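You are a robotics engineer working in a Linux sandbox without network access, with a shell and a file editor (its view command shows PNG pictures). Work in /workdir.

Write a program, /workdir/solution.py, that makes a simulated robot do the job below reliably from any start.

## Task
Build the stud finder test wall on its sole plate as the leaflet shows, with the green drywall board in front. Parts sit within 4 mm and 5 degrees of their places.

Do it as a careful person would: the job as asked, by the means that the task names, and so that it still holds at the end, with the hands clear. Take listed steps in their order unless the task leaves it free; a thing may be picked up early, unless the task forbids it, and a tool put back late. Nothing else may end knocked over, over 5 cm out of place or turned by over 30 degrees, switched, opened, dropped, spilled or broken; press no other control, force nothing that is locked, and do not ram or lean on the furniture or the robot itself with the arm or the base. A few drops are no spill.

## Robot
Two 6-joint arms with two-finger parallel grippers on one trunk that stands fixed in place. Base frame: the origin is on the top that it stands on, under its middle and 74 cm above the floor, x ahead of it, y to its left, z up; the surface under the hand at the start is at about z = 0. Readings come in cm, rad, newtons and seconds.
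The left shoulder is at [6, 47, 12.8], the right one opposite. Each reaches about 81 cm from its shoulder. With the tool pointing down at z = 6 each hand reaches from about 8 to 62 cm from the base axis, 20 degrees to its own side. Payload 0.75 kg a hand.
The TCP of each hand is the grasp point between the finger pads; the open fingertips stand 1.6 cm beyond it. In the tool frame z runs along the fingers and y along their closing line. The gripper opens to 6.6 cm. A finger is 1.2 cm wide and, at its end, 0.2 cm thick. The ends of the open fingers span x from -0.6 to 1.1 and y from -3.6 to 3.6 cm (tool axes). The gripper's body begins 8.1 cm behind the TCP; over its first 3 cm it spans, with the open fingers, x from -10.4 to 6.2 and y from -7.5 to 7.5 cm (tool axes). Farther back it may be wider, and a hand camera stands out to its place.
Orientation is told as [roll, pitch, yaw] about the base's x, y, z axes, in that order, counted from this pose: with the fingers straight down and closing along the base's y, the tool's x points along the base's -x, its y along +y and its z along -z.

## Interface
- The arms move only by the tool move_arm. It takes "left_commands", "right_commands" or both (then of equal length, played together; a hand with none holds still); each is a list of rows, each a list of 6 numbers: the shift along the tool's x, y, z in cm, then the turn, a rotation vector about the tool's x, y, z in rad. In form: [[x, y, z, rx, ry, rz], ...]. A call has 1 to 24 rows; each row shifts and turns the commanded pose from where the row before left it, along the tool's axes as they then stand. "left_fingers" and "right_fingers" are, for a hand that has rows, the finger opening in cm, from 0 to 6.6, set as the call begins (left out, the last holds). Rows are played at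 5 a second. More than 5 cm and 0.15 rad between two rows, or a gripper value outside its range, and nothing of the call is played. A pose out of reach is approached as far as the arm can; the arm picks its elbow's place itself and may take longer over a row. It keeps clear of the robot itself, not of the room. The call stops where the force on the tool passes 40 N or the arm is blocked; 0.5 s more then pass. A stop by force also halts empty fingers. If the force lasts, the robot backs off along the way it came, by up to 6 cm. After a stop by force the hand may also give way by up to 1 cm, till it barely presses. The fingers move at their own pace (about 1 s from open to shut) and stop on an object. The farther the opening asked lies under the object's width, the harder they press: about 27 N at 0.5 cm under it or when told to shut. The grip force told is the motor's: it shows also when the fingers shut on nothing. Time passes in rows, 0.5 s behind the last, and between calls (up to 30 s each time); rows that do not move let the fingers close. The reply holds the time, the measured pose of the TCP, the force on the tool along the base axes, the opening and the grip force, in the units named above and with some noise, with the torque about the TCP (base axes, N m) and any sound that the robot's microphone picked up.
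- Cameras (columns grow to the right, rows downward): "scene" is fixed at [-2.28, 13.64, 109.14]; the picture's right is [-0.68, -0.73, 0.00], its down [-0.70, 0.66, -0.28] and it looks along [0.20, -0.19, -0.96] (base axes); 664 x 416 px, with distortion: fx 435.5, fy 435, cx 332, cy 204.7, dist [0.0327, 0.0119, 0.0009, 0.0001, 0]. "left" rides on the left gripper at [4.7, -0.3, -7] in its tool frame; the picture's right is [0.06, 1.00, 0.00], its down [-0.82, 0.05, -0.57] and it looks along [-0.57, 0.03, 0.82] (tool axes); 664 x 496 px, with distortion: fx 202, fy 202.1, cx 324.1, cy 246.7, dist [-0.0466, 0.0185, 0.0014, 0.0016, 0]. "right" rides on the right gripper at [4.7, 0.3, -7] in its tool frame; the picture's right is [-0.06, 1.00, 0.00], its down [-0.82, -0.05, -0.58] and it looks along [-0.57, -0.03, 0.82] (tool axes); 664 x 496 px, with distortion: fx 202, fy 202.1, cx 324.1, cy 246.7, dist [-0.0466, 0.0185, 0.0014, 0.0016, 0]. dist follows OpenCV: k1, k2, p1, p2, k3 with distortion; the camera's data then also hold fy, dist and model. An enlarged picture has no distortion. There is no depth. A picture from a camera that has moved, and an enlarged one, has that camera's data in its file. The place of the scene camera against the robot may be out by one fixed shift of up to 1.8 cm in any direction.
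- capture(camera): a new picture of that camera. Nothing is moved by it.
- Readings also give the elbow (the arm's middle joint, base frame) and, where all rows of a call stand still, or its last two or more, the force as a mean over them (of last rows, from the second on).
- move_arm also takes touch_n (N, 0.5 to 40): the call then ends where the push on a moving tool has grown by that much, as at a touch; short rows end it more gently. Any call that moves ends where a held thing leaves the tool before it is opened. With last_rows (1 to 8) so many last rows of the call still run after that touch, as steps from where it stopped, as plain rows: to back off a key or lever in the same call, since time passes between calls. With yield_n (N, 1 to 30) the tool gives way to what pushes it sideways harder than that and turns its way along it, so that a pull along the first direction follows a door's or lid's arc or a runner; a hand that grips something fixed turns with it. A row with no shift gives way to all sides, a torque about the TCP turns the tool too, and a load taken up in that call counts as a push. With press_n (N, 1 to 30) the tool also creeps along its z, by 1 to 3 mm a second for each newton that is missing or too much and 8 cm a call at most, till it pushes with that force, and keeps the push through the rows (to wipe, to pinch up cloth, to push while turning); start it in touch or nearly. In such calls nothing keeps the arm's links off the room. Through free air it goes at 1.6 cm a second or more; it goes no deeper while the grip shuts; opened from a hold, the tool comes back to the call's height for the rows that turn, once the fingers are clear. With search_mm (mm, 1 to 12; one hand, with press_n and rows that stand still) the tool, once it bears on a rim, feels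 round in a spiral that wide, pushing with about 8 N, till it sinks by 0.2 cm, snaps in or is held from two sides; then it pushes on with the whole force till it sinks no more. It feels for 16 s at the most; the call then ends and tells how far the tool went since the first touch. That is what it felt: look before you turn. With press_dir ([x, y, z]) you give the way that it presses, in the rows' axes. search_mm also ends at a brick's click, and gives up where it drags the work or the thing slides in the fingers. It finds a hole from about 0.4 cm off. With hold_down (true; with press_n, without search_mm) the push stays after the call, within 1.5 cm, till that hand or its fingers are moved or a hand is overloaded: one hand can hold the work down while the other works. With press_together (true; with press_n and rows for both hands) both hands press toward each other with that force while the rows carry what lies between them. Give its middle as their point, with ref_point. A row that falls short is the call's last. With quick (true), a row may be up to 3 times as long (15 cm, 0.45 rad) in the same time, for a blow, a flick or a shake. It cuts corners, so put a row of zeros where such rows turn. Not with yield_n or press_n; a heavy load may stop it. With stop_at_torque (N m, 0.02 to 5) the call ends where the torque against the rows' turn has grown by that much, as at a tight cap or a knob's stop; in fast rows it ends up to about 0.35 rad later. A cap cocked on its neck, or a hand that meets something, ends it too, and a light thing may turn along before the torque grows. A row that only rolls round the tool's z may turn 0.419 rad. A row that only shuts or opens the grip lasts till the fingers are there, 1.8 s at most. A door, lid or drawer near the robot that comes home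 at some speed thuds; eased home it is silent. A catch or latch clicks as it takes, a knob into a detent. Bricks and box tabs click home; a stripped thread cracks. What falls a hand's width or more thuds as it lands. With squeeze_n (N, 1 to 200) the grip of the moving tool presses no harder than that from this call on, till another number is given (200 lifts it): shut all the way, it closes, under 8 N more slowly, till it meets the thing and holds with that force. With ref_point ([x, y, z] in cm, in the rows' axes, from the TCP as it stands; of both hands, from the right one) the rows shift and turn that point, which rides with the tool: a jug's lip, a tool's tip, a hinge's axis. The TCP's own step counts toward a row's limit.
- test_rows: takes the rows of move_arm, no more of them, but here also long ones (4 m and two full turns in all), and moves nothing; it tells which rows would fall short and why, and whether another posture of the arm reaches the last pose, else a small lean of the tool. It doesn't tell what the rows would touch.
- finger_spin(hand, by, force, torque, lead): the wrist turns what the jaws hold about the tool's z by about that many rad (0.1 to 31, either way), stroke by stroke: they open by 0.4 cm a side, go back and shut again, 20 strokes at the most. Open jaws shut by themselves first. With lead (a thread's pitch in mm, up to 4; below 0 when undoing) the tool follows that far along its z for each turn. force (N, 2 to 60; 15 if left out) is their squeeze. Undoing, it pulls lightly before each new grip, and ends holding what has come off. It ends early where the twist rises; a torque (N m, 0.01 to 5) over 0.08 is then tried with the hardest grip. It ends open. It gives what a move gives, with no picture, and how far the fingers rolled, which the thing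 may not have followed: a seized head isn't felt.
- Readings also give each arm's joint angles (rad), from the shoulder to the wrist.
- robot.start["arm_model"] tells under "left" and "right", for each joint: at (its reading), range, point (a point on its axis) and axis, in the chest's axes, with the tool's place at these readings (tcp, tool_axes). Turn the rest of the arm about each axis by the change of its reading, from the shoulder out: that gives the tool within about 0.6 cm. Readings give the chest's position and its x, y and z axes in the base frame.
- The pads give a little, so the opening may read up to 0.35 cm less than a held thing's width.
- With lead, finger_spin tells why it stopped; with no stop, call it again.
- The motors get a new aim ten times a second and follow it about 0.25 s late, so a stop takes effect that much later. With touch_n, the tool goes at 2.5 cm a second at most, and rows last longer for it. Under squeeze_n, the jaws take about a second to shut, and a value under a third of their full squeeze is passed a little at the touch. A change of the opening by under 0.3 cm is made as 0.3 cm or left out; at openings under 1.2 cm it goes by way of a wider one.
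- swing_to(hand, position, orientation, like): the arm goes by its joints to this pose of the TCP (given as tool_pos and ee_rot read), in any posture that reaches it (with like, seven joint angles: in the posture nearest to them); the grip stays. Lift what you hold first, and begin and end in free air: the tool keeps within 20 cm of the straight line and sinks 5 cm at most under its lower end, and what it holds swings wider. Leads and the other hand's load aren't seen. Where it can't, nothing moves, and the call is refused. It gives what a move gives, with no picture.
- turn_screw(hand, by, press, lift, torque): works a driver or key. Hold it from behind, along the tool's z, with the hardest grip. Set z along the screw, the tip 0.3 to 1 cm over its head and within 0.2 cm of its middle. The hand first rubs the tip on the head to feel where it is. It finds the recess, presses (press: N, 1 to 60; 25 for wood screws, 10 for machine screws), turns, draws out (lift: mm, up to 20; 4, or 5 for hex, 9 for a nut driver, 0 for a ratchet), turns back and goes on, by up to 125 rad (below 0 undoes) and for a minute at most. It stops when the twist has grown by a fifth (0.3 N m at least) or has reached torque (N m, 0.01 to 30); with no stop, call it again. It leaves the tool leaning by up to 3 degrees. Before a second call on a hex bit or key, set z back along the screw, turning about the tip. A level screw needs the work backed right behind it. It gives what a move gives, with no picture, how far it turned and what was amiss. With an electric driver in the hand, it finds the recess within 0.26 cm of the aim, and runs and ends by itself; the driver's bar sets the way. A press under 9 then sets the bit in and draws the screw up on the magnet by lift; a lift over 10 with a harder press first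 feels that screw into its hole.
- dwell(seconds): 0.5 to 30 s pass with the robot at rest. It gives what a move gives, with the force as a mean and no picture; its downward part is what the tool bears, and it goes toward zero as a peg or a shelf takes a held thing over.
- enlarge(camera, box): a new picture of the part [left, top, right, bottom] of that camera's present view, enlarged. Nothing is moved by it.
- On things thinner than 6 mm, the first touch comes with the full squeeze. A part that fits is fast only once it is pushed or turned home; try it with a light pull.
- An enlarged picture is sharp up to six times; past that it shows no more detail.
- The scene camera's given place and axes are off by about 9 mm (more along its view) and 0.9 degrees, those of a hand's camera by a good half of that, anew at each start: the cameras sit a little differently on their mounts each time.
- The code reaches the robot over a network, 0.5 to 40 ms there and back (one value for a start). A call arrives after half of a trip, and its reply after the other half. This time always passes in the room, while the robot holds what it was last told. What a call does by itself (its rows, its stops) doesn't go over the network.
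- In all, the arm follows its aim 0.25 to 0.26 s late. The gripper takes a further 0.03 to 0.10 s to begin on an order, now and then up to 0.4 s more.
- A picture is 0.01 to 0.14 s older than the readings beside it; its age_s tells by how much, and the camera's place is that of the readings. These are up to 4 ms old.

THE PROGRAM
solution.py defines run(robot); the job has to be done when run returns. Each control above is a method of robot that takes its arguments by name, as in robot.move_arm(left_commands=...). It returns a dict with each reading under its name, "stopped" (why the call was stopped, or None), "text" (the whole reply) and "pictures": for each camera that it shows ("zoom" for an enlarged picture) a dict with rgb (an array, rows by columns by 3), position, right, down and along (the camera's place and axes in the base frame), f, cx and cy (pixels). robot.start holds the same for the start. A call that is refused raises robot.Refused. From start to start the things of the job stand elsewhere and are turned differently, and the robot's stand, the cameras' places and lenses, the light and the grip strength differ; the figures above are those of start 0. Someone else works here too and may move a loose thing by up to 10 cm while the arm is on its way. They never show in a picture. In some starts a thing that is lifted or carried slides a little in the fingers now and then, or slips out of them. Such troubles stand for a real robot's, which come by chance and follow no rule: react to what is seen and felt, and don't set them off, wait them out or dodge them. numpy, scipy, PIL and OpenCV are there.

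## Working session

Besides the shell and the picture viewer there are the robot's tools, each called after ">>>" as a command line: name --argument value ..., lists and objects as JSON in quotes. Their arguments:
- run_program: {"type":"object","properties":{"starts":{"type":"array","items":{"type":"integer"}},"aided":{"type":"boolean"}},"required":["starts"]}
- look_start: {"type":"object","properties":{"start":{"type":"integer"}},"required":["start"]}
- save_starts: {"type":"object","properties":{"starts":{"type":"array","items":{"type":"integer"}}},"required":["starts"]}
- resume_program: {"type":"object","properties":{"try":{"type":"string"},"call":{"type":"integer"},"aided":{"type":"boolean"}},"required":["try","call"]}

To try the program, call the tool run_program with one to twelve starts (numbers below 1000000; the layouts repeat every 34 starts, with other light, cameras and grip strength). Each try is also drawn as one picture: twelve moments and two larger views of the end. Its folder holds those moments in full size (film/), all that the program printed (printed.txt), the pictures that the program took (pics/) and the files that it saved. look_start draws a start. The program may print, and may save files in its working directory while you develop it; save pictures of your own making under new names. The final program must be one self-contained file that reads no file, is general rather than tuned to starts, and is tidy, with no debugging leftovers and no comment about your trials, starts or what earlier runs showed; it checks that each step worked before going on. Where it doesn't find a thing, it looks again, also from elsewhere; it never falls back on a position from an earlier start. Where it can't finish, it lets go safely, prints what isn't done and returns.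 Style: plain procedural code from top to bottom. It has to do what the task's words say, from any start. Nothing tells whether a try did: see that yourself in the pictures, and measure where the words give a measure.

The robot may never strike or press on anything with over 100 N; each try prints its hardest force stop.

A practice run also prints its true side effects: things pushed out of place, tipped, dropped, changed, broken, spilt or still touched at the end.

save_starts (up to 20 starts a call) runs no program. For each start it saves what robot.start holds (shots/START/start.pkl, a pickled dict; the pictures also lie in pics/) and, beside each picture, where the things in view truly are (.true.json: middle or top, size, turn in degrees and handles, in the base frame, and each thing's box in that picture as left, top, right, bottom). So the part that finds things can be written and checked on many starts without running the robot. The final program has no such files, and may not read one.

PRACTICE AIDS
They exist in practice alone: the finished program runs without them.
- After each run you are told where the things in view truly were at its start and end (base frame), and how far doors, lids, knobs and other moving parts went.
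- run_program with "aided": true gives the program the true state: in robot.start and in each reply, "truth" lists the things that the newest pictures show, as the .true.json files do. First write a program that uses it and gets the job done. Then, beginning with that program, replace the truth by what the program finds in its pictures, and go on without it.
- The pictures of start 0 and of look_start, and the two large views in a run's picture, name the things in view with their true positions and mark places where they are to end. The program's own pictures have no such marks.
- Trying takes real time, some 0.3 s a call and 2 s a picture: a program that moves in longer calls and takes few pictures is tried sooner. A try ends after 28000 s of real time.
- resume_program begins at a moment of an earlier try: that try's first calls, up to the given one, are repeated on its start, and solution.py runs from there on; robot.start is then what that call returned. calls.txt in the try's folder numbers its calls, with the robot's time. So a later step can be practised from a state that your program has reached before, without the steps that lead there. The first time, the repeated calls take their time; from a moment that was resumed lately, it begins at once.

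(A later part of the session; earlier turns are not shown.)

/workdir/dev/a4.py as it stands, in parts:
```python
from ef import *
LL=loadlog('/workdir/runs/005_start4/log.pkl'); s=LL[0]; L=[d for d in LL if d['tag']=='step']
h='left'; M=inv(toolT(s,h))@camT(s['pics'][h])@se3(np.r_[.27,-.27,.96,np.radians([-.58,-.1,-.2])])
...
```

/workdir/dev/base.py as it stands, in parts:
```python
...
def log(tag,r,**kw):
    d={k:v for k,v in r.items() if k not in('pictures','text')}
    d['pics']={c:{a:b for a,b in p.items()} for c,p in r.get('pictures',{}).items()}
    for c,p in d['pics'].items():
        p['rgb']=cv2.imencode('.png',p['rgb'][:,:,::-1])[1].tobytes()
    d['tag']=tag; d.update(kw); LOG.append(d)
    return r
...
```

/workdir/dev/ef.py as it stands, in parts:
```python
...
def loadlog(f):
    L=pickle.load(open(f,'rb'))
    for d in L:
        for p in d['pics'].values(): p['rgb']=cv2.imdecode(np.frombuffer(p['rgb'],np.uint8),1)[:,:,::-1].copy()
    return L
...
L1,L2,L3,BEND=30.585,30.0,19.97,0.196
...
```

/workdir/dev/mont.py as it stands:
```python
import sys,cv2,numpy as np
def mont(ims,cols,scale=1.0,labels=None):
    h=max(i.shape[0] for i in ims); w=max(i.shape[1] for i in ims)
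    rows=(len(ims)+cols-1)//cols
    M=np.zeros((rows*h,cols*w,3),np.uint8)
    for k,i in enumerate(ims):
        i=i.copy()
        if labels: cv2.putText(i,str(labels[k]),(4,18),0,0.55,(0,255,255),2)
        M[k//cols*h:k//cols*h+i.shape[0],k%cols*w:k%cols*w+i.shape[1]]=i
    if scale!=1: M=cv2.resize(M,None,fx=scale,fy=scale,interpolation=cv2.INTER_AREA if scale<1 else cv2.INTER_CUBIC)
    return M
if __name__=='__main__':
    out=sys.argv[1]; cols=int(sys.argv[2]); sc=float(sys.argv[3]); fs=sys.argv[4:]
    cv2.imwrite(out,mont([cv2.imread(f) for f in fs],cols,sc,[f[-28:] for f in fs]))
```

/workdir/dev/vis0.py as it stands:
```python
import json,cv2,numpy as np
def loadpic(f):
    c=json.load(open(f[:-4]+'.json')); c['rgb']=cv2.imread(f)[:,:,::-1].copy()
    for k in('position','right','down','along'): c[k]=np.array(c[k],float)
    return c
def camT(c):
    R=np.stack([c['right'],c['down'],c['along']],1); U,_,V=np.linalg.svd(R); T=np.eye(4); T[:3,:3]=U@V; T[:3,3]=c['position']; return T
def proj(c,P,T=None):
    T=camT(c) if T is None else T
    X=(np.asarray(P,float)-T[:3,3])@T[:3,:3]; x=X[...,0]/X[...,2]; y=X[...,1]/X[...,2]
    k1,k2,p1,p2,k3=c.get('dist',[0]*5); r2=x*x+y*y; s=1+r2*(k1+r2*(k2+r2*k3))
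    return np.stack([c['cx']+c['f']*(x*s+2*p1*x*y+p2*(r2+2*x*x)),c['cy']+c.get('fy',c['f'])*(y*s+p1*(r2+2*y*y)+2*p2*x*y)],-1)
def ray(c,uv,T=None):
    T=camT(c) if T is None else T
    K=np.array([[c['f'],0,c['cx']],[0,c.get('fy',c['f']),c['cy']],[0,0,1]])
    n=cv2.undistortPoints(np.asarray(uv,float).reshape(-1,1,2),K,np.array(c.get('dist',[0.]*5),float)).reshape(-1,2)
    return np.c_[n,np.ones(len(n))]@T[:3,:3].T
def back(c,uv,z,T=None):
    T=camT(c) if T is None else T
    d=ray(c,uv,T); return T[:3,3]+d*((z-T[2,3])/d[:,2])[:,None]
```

View /tmp/m1.png

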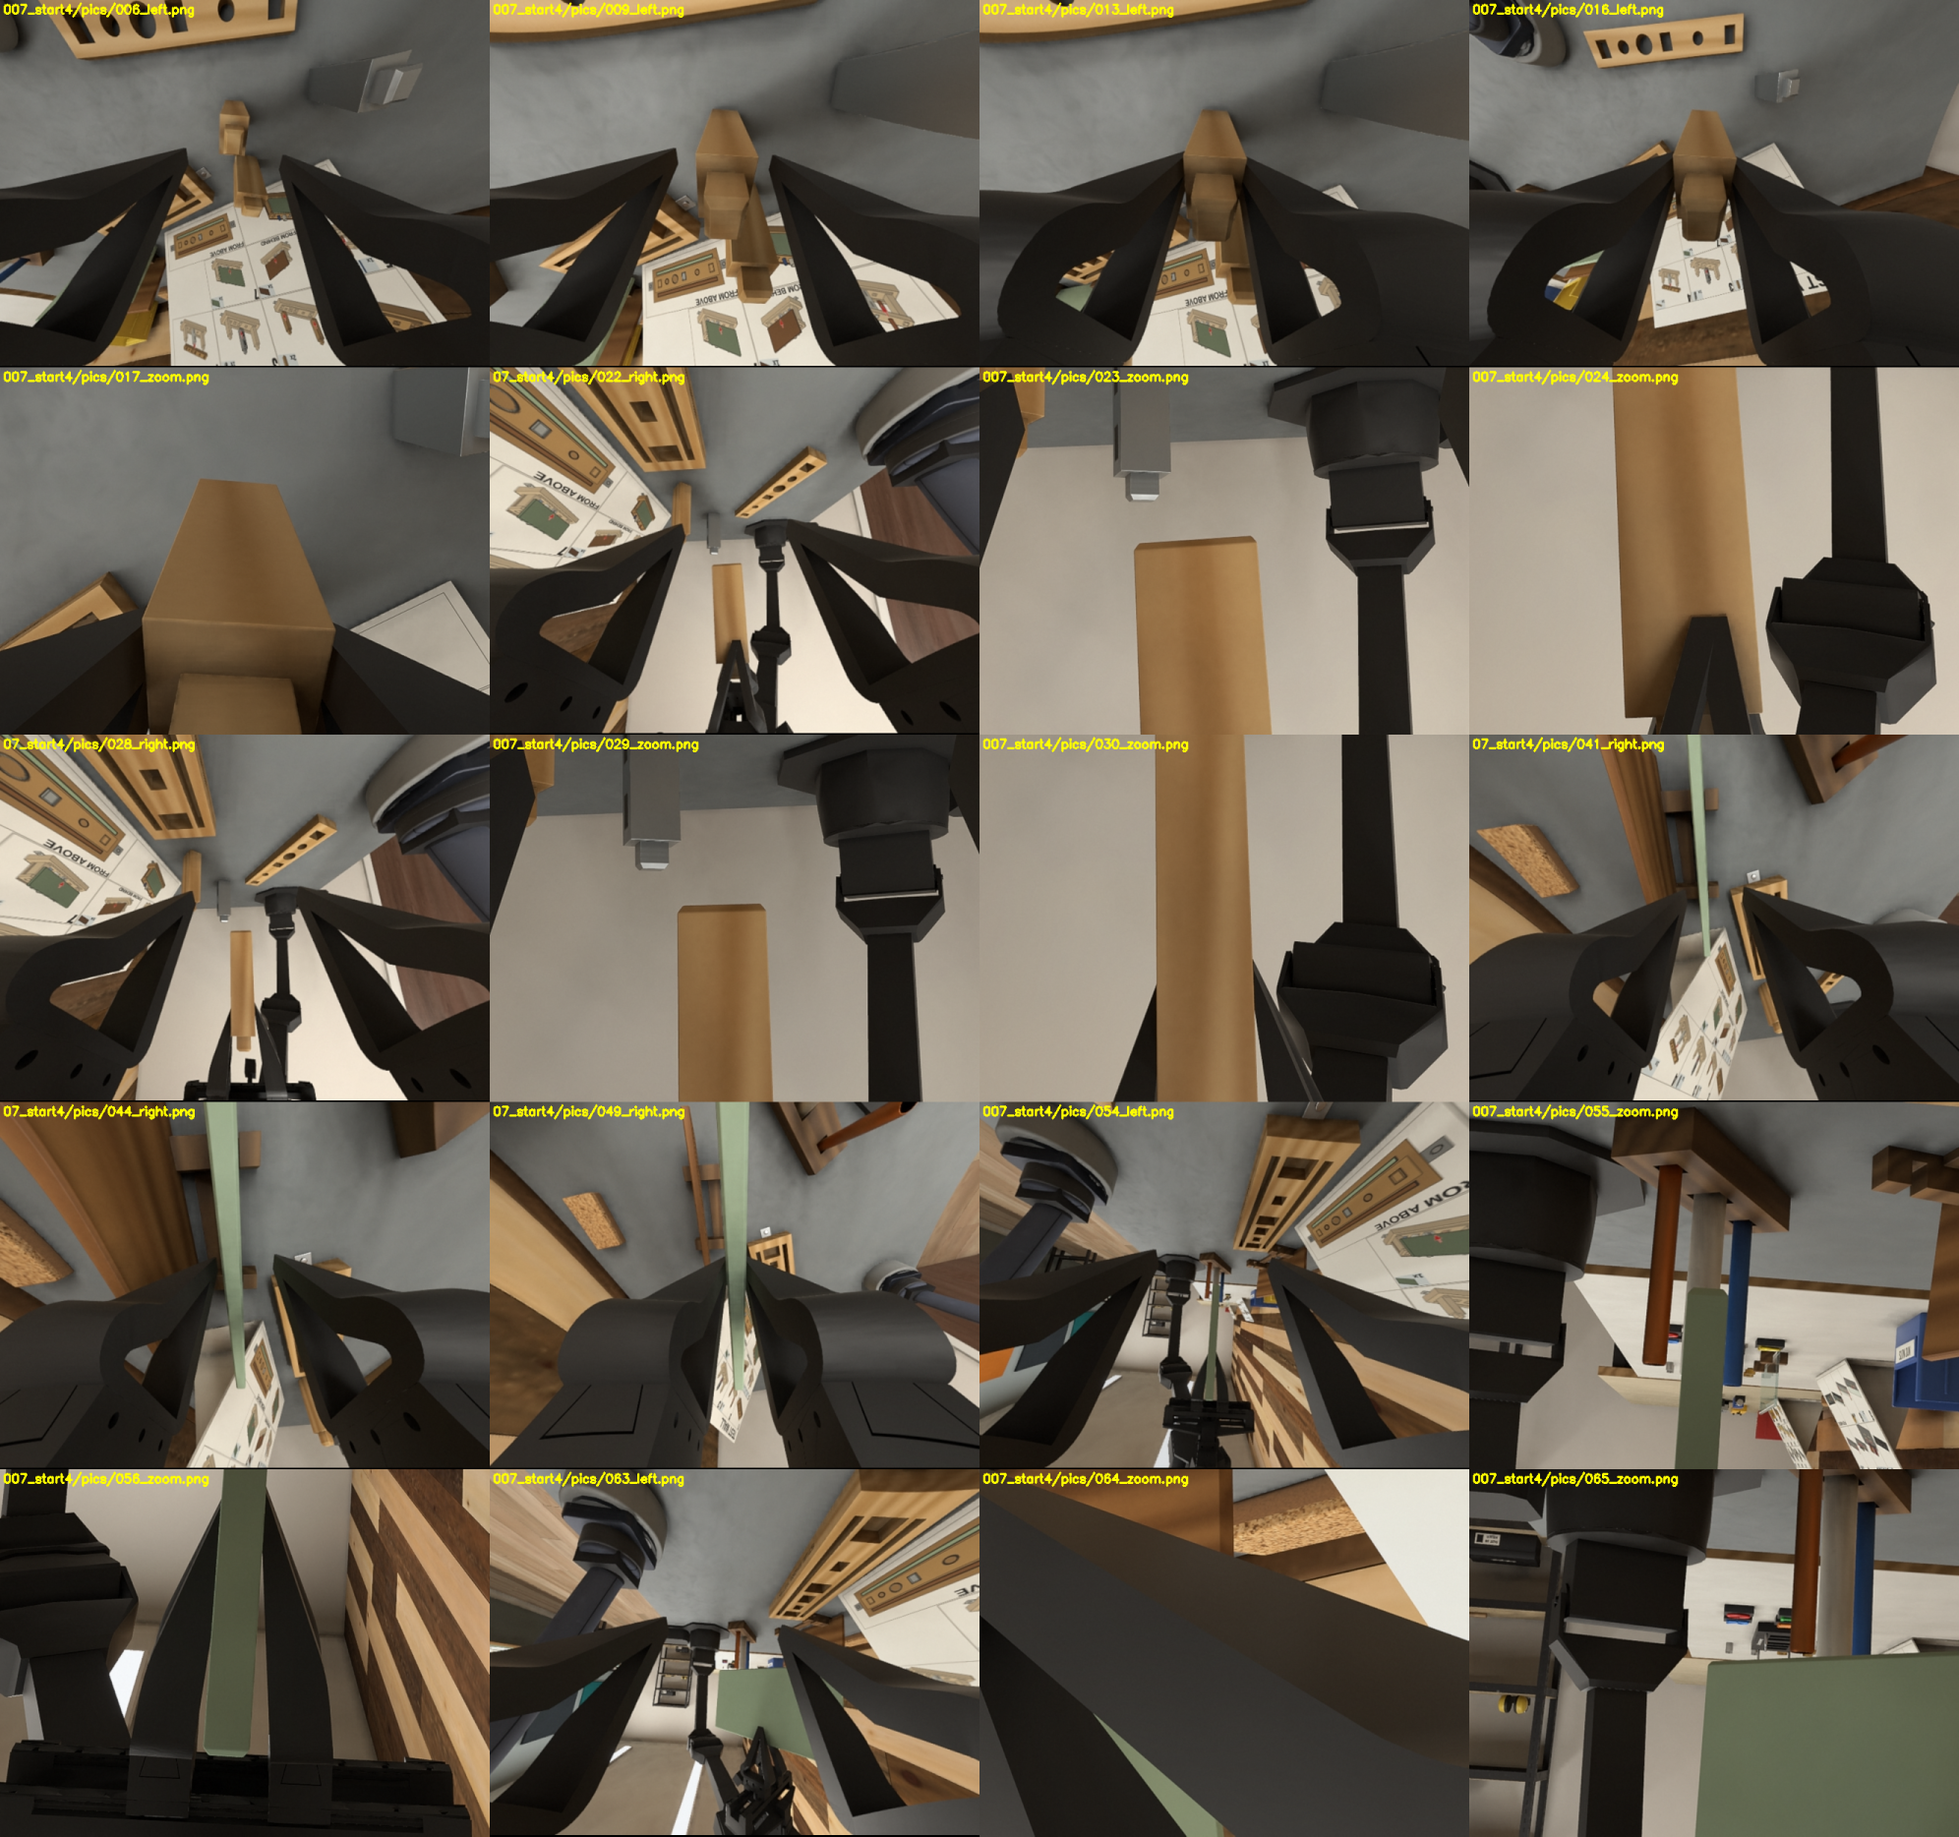

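```bash
cd /workdir
python3 - <<'E'
import json,collections,pickle,numpy as np
S=collections.defaultdict(set)
for s in range(40):
    for x in json.load(open(f'/workdir/shots/{s}/pics/000_scene.true.json'))['things']:
        S[x['name']].add((tuple(x['size']),tuple(x['foot_top_z']),x['tilt']))
for k,v in S.items(): print(k,v)
for s in range(0,40,5):
    st=pickle.load(open(f'/workdir/shots/{s}/start.pkl','rb')); print([ (p['cx'],p['cy'],list(p['dist'])) for p in st['pictures'].values()][:2])
E
cd dev; python3 - <<'E'
from ef import *
from mont import mont
LL=loadlog('/workdir/runs/005_start4/log.pkl'); F=[d for d in LL if d['tag']=='finger']
ims=[]
for i in (8,12):
    im=F[i]['pics']['right']['rgb'][180:,:400,::-1]; im=(255*(im/255.)**.55).astype(np.uint8)
    im=cv2.resize(im,None,fx=2,fy=2,interpolation=cv2.INTER_CUBIC)
    for u in range(0,400,50): cv2.line(im,(u*2,0),(u*2,8),(0,0,255),1); cv2.putText(im,str(u),(u*2+2,18),0,.4,(0,0,255))
    for v in range(200,496,50): cv2.line(im,(0,(v-180)*2),(8,(v-180)*2),(0,0,255),1); cv2.putText(im,str(v),(10,(v-180)*2+4),0,.4,(0,0,255))
    ims.append(im)
cv2.imwrite('/tmp/m1.png',np.hstack(ims))
E
```

```text
pine stud {((2.6, 3.8, 13.3), (0.0, 13.3), 0)}
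steel stud {((2.6, 3.8, 13.3), (0.0, 13.3), 0)}
top plate {((26.0, 4.6, 1.8), (0.0, 1.8), 0)}
copper pipe {((1.6, 1.6, 15.8), (0.6, 16.4), 0)}
white pipe {((2.5, 2.4, 15.8), (0.6, 16.4), 0)}
blue conduit {((1.6, 1.6, 15.8), (0.6, 16.4), 0), ((1.6, 1.6, 15.8), (0.5, 16.5), 8)}
drywall board {((24.0, 0.9, 13.0), (0.8, 13.8), 0), ((24.0, 0.9, 13.0), (0.8, 13.8), 8)}
plywood board {((24.0, 0.9, 13.0), (0.8, 13.8), 0)}
board stand {((16.4, 11.0, 2.6), (0.0, 2.6), 0)}
pipe block {((19.0, 6.0, 3.0), (0.0, 3.0), 0)}
test wall leaflet {((42.0, 19.3, 26.5), (0.0, 26.5), 0)}
sanding block {((11.0, 6.2, 3.0), (0.0, 3.0), 0)}
parts bin {((15.0, 23.5, 12.5), (0.0, 12.5), 0)}
[(332.0, 204.7, [np.float64(0.0327), np.float64(0.0119), np.float64(0.0009), np.float64(0.0001), np.float64(0.0)]), (324.1, 246.7, [np.float64(-0.0466), np.float64(0.0185), np.float64(0.0014), np.float64(0.0016), np.float64(0.0)])]
[(332.0, 204.7, [np.float64(0.0327), np.float64(0.0119), np.float64(0.0009), np.float64(0.0001), np.float64(0.0)]), (324.1, 246.7, [np.float64(-0.0466), np.float64(0.0185), np.float64(0.0014), np.float64(0.0016), np.float64(0.0)])]
[(332.0, 204.7, [np.float64(0.0327), np.float64(0.0119), np.float64(0.0009), np.float64(0.0001), np.float64(0.0)]), (324.1, 246.7, [np.float64(-0.0466), np.float64(0.0185), np.float64(0.0014), np.float64(0.0016), np.float64(0.0)])]
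[(332.0, 204.7, [np.float64(0.0327), np.float64(0.0119), np.float64(0.0009), np.float64(0.0001), np.float64(0.0)]), (324.1, 246.7, [np.float64(-0.0466), np.float64(0.0185), np.float64(0.0014), np.float64(0.0016), np.float64(0.0)])]
[(332.0, 204.7, [np.float64(0.0327), np.float64(0.0119), np.float64(0.0009), np.float64(0.0001), np.float64(0.0)]), (324.1, 246.7, [np.float64(-0.0466), np.float64(0.0185), np.float64(0.0014), np.float64(0.0016), np.float64(0.0)])]
[(332.0, 204.7, [np.float64(0.0327), np.float64(0.0119), np.float64(0.0009), np.float64(0.0001), np.float64(0.0)]), (324.1, 246.7, [np.float64(-0.0466), np.float64(0.0185), np.float64(0.0014), np.float64(0.0016), np.float64(0.0)])]
[(332.0, 204.7, [np.float64(0.0327), np.float64(0.0119), np.float64(0.0009), np.float64(0.0001), np.float64(0.0)]), (324.1, 246.7, [np.float64(-0.0466), np.float64(0.0185), np.float64(0.0014), np.float64(0.0016), np.float64(0.0)])]
[(332.0, 204.7, [np.float64(0.0327), np.float64(0.0119), np.float64(0.0009), np.float64(0.0001), np.float64(0.0)]), (324.1, 246.7, [np.float64(-0.0466), np.float64(0.0185), np.float64(0.0014), np.float64(0.0016), np.float64(0.0)])]
```

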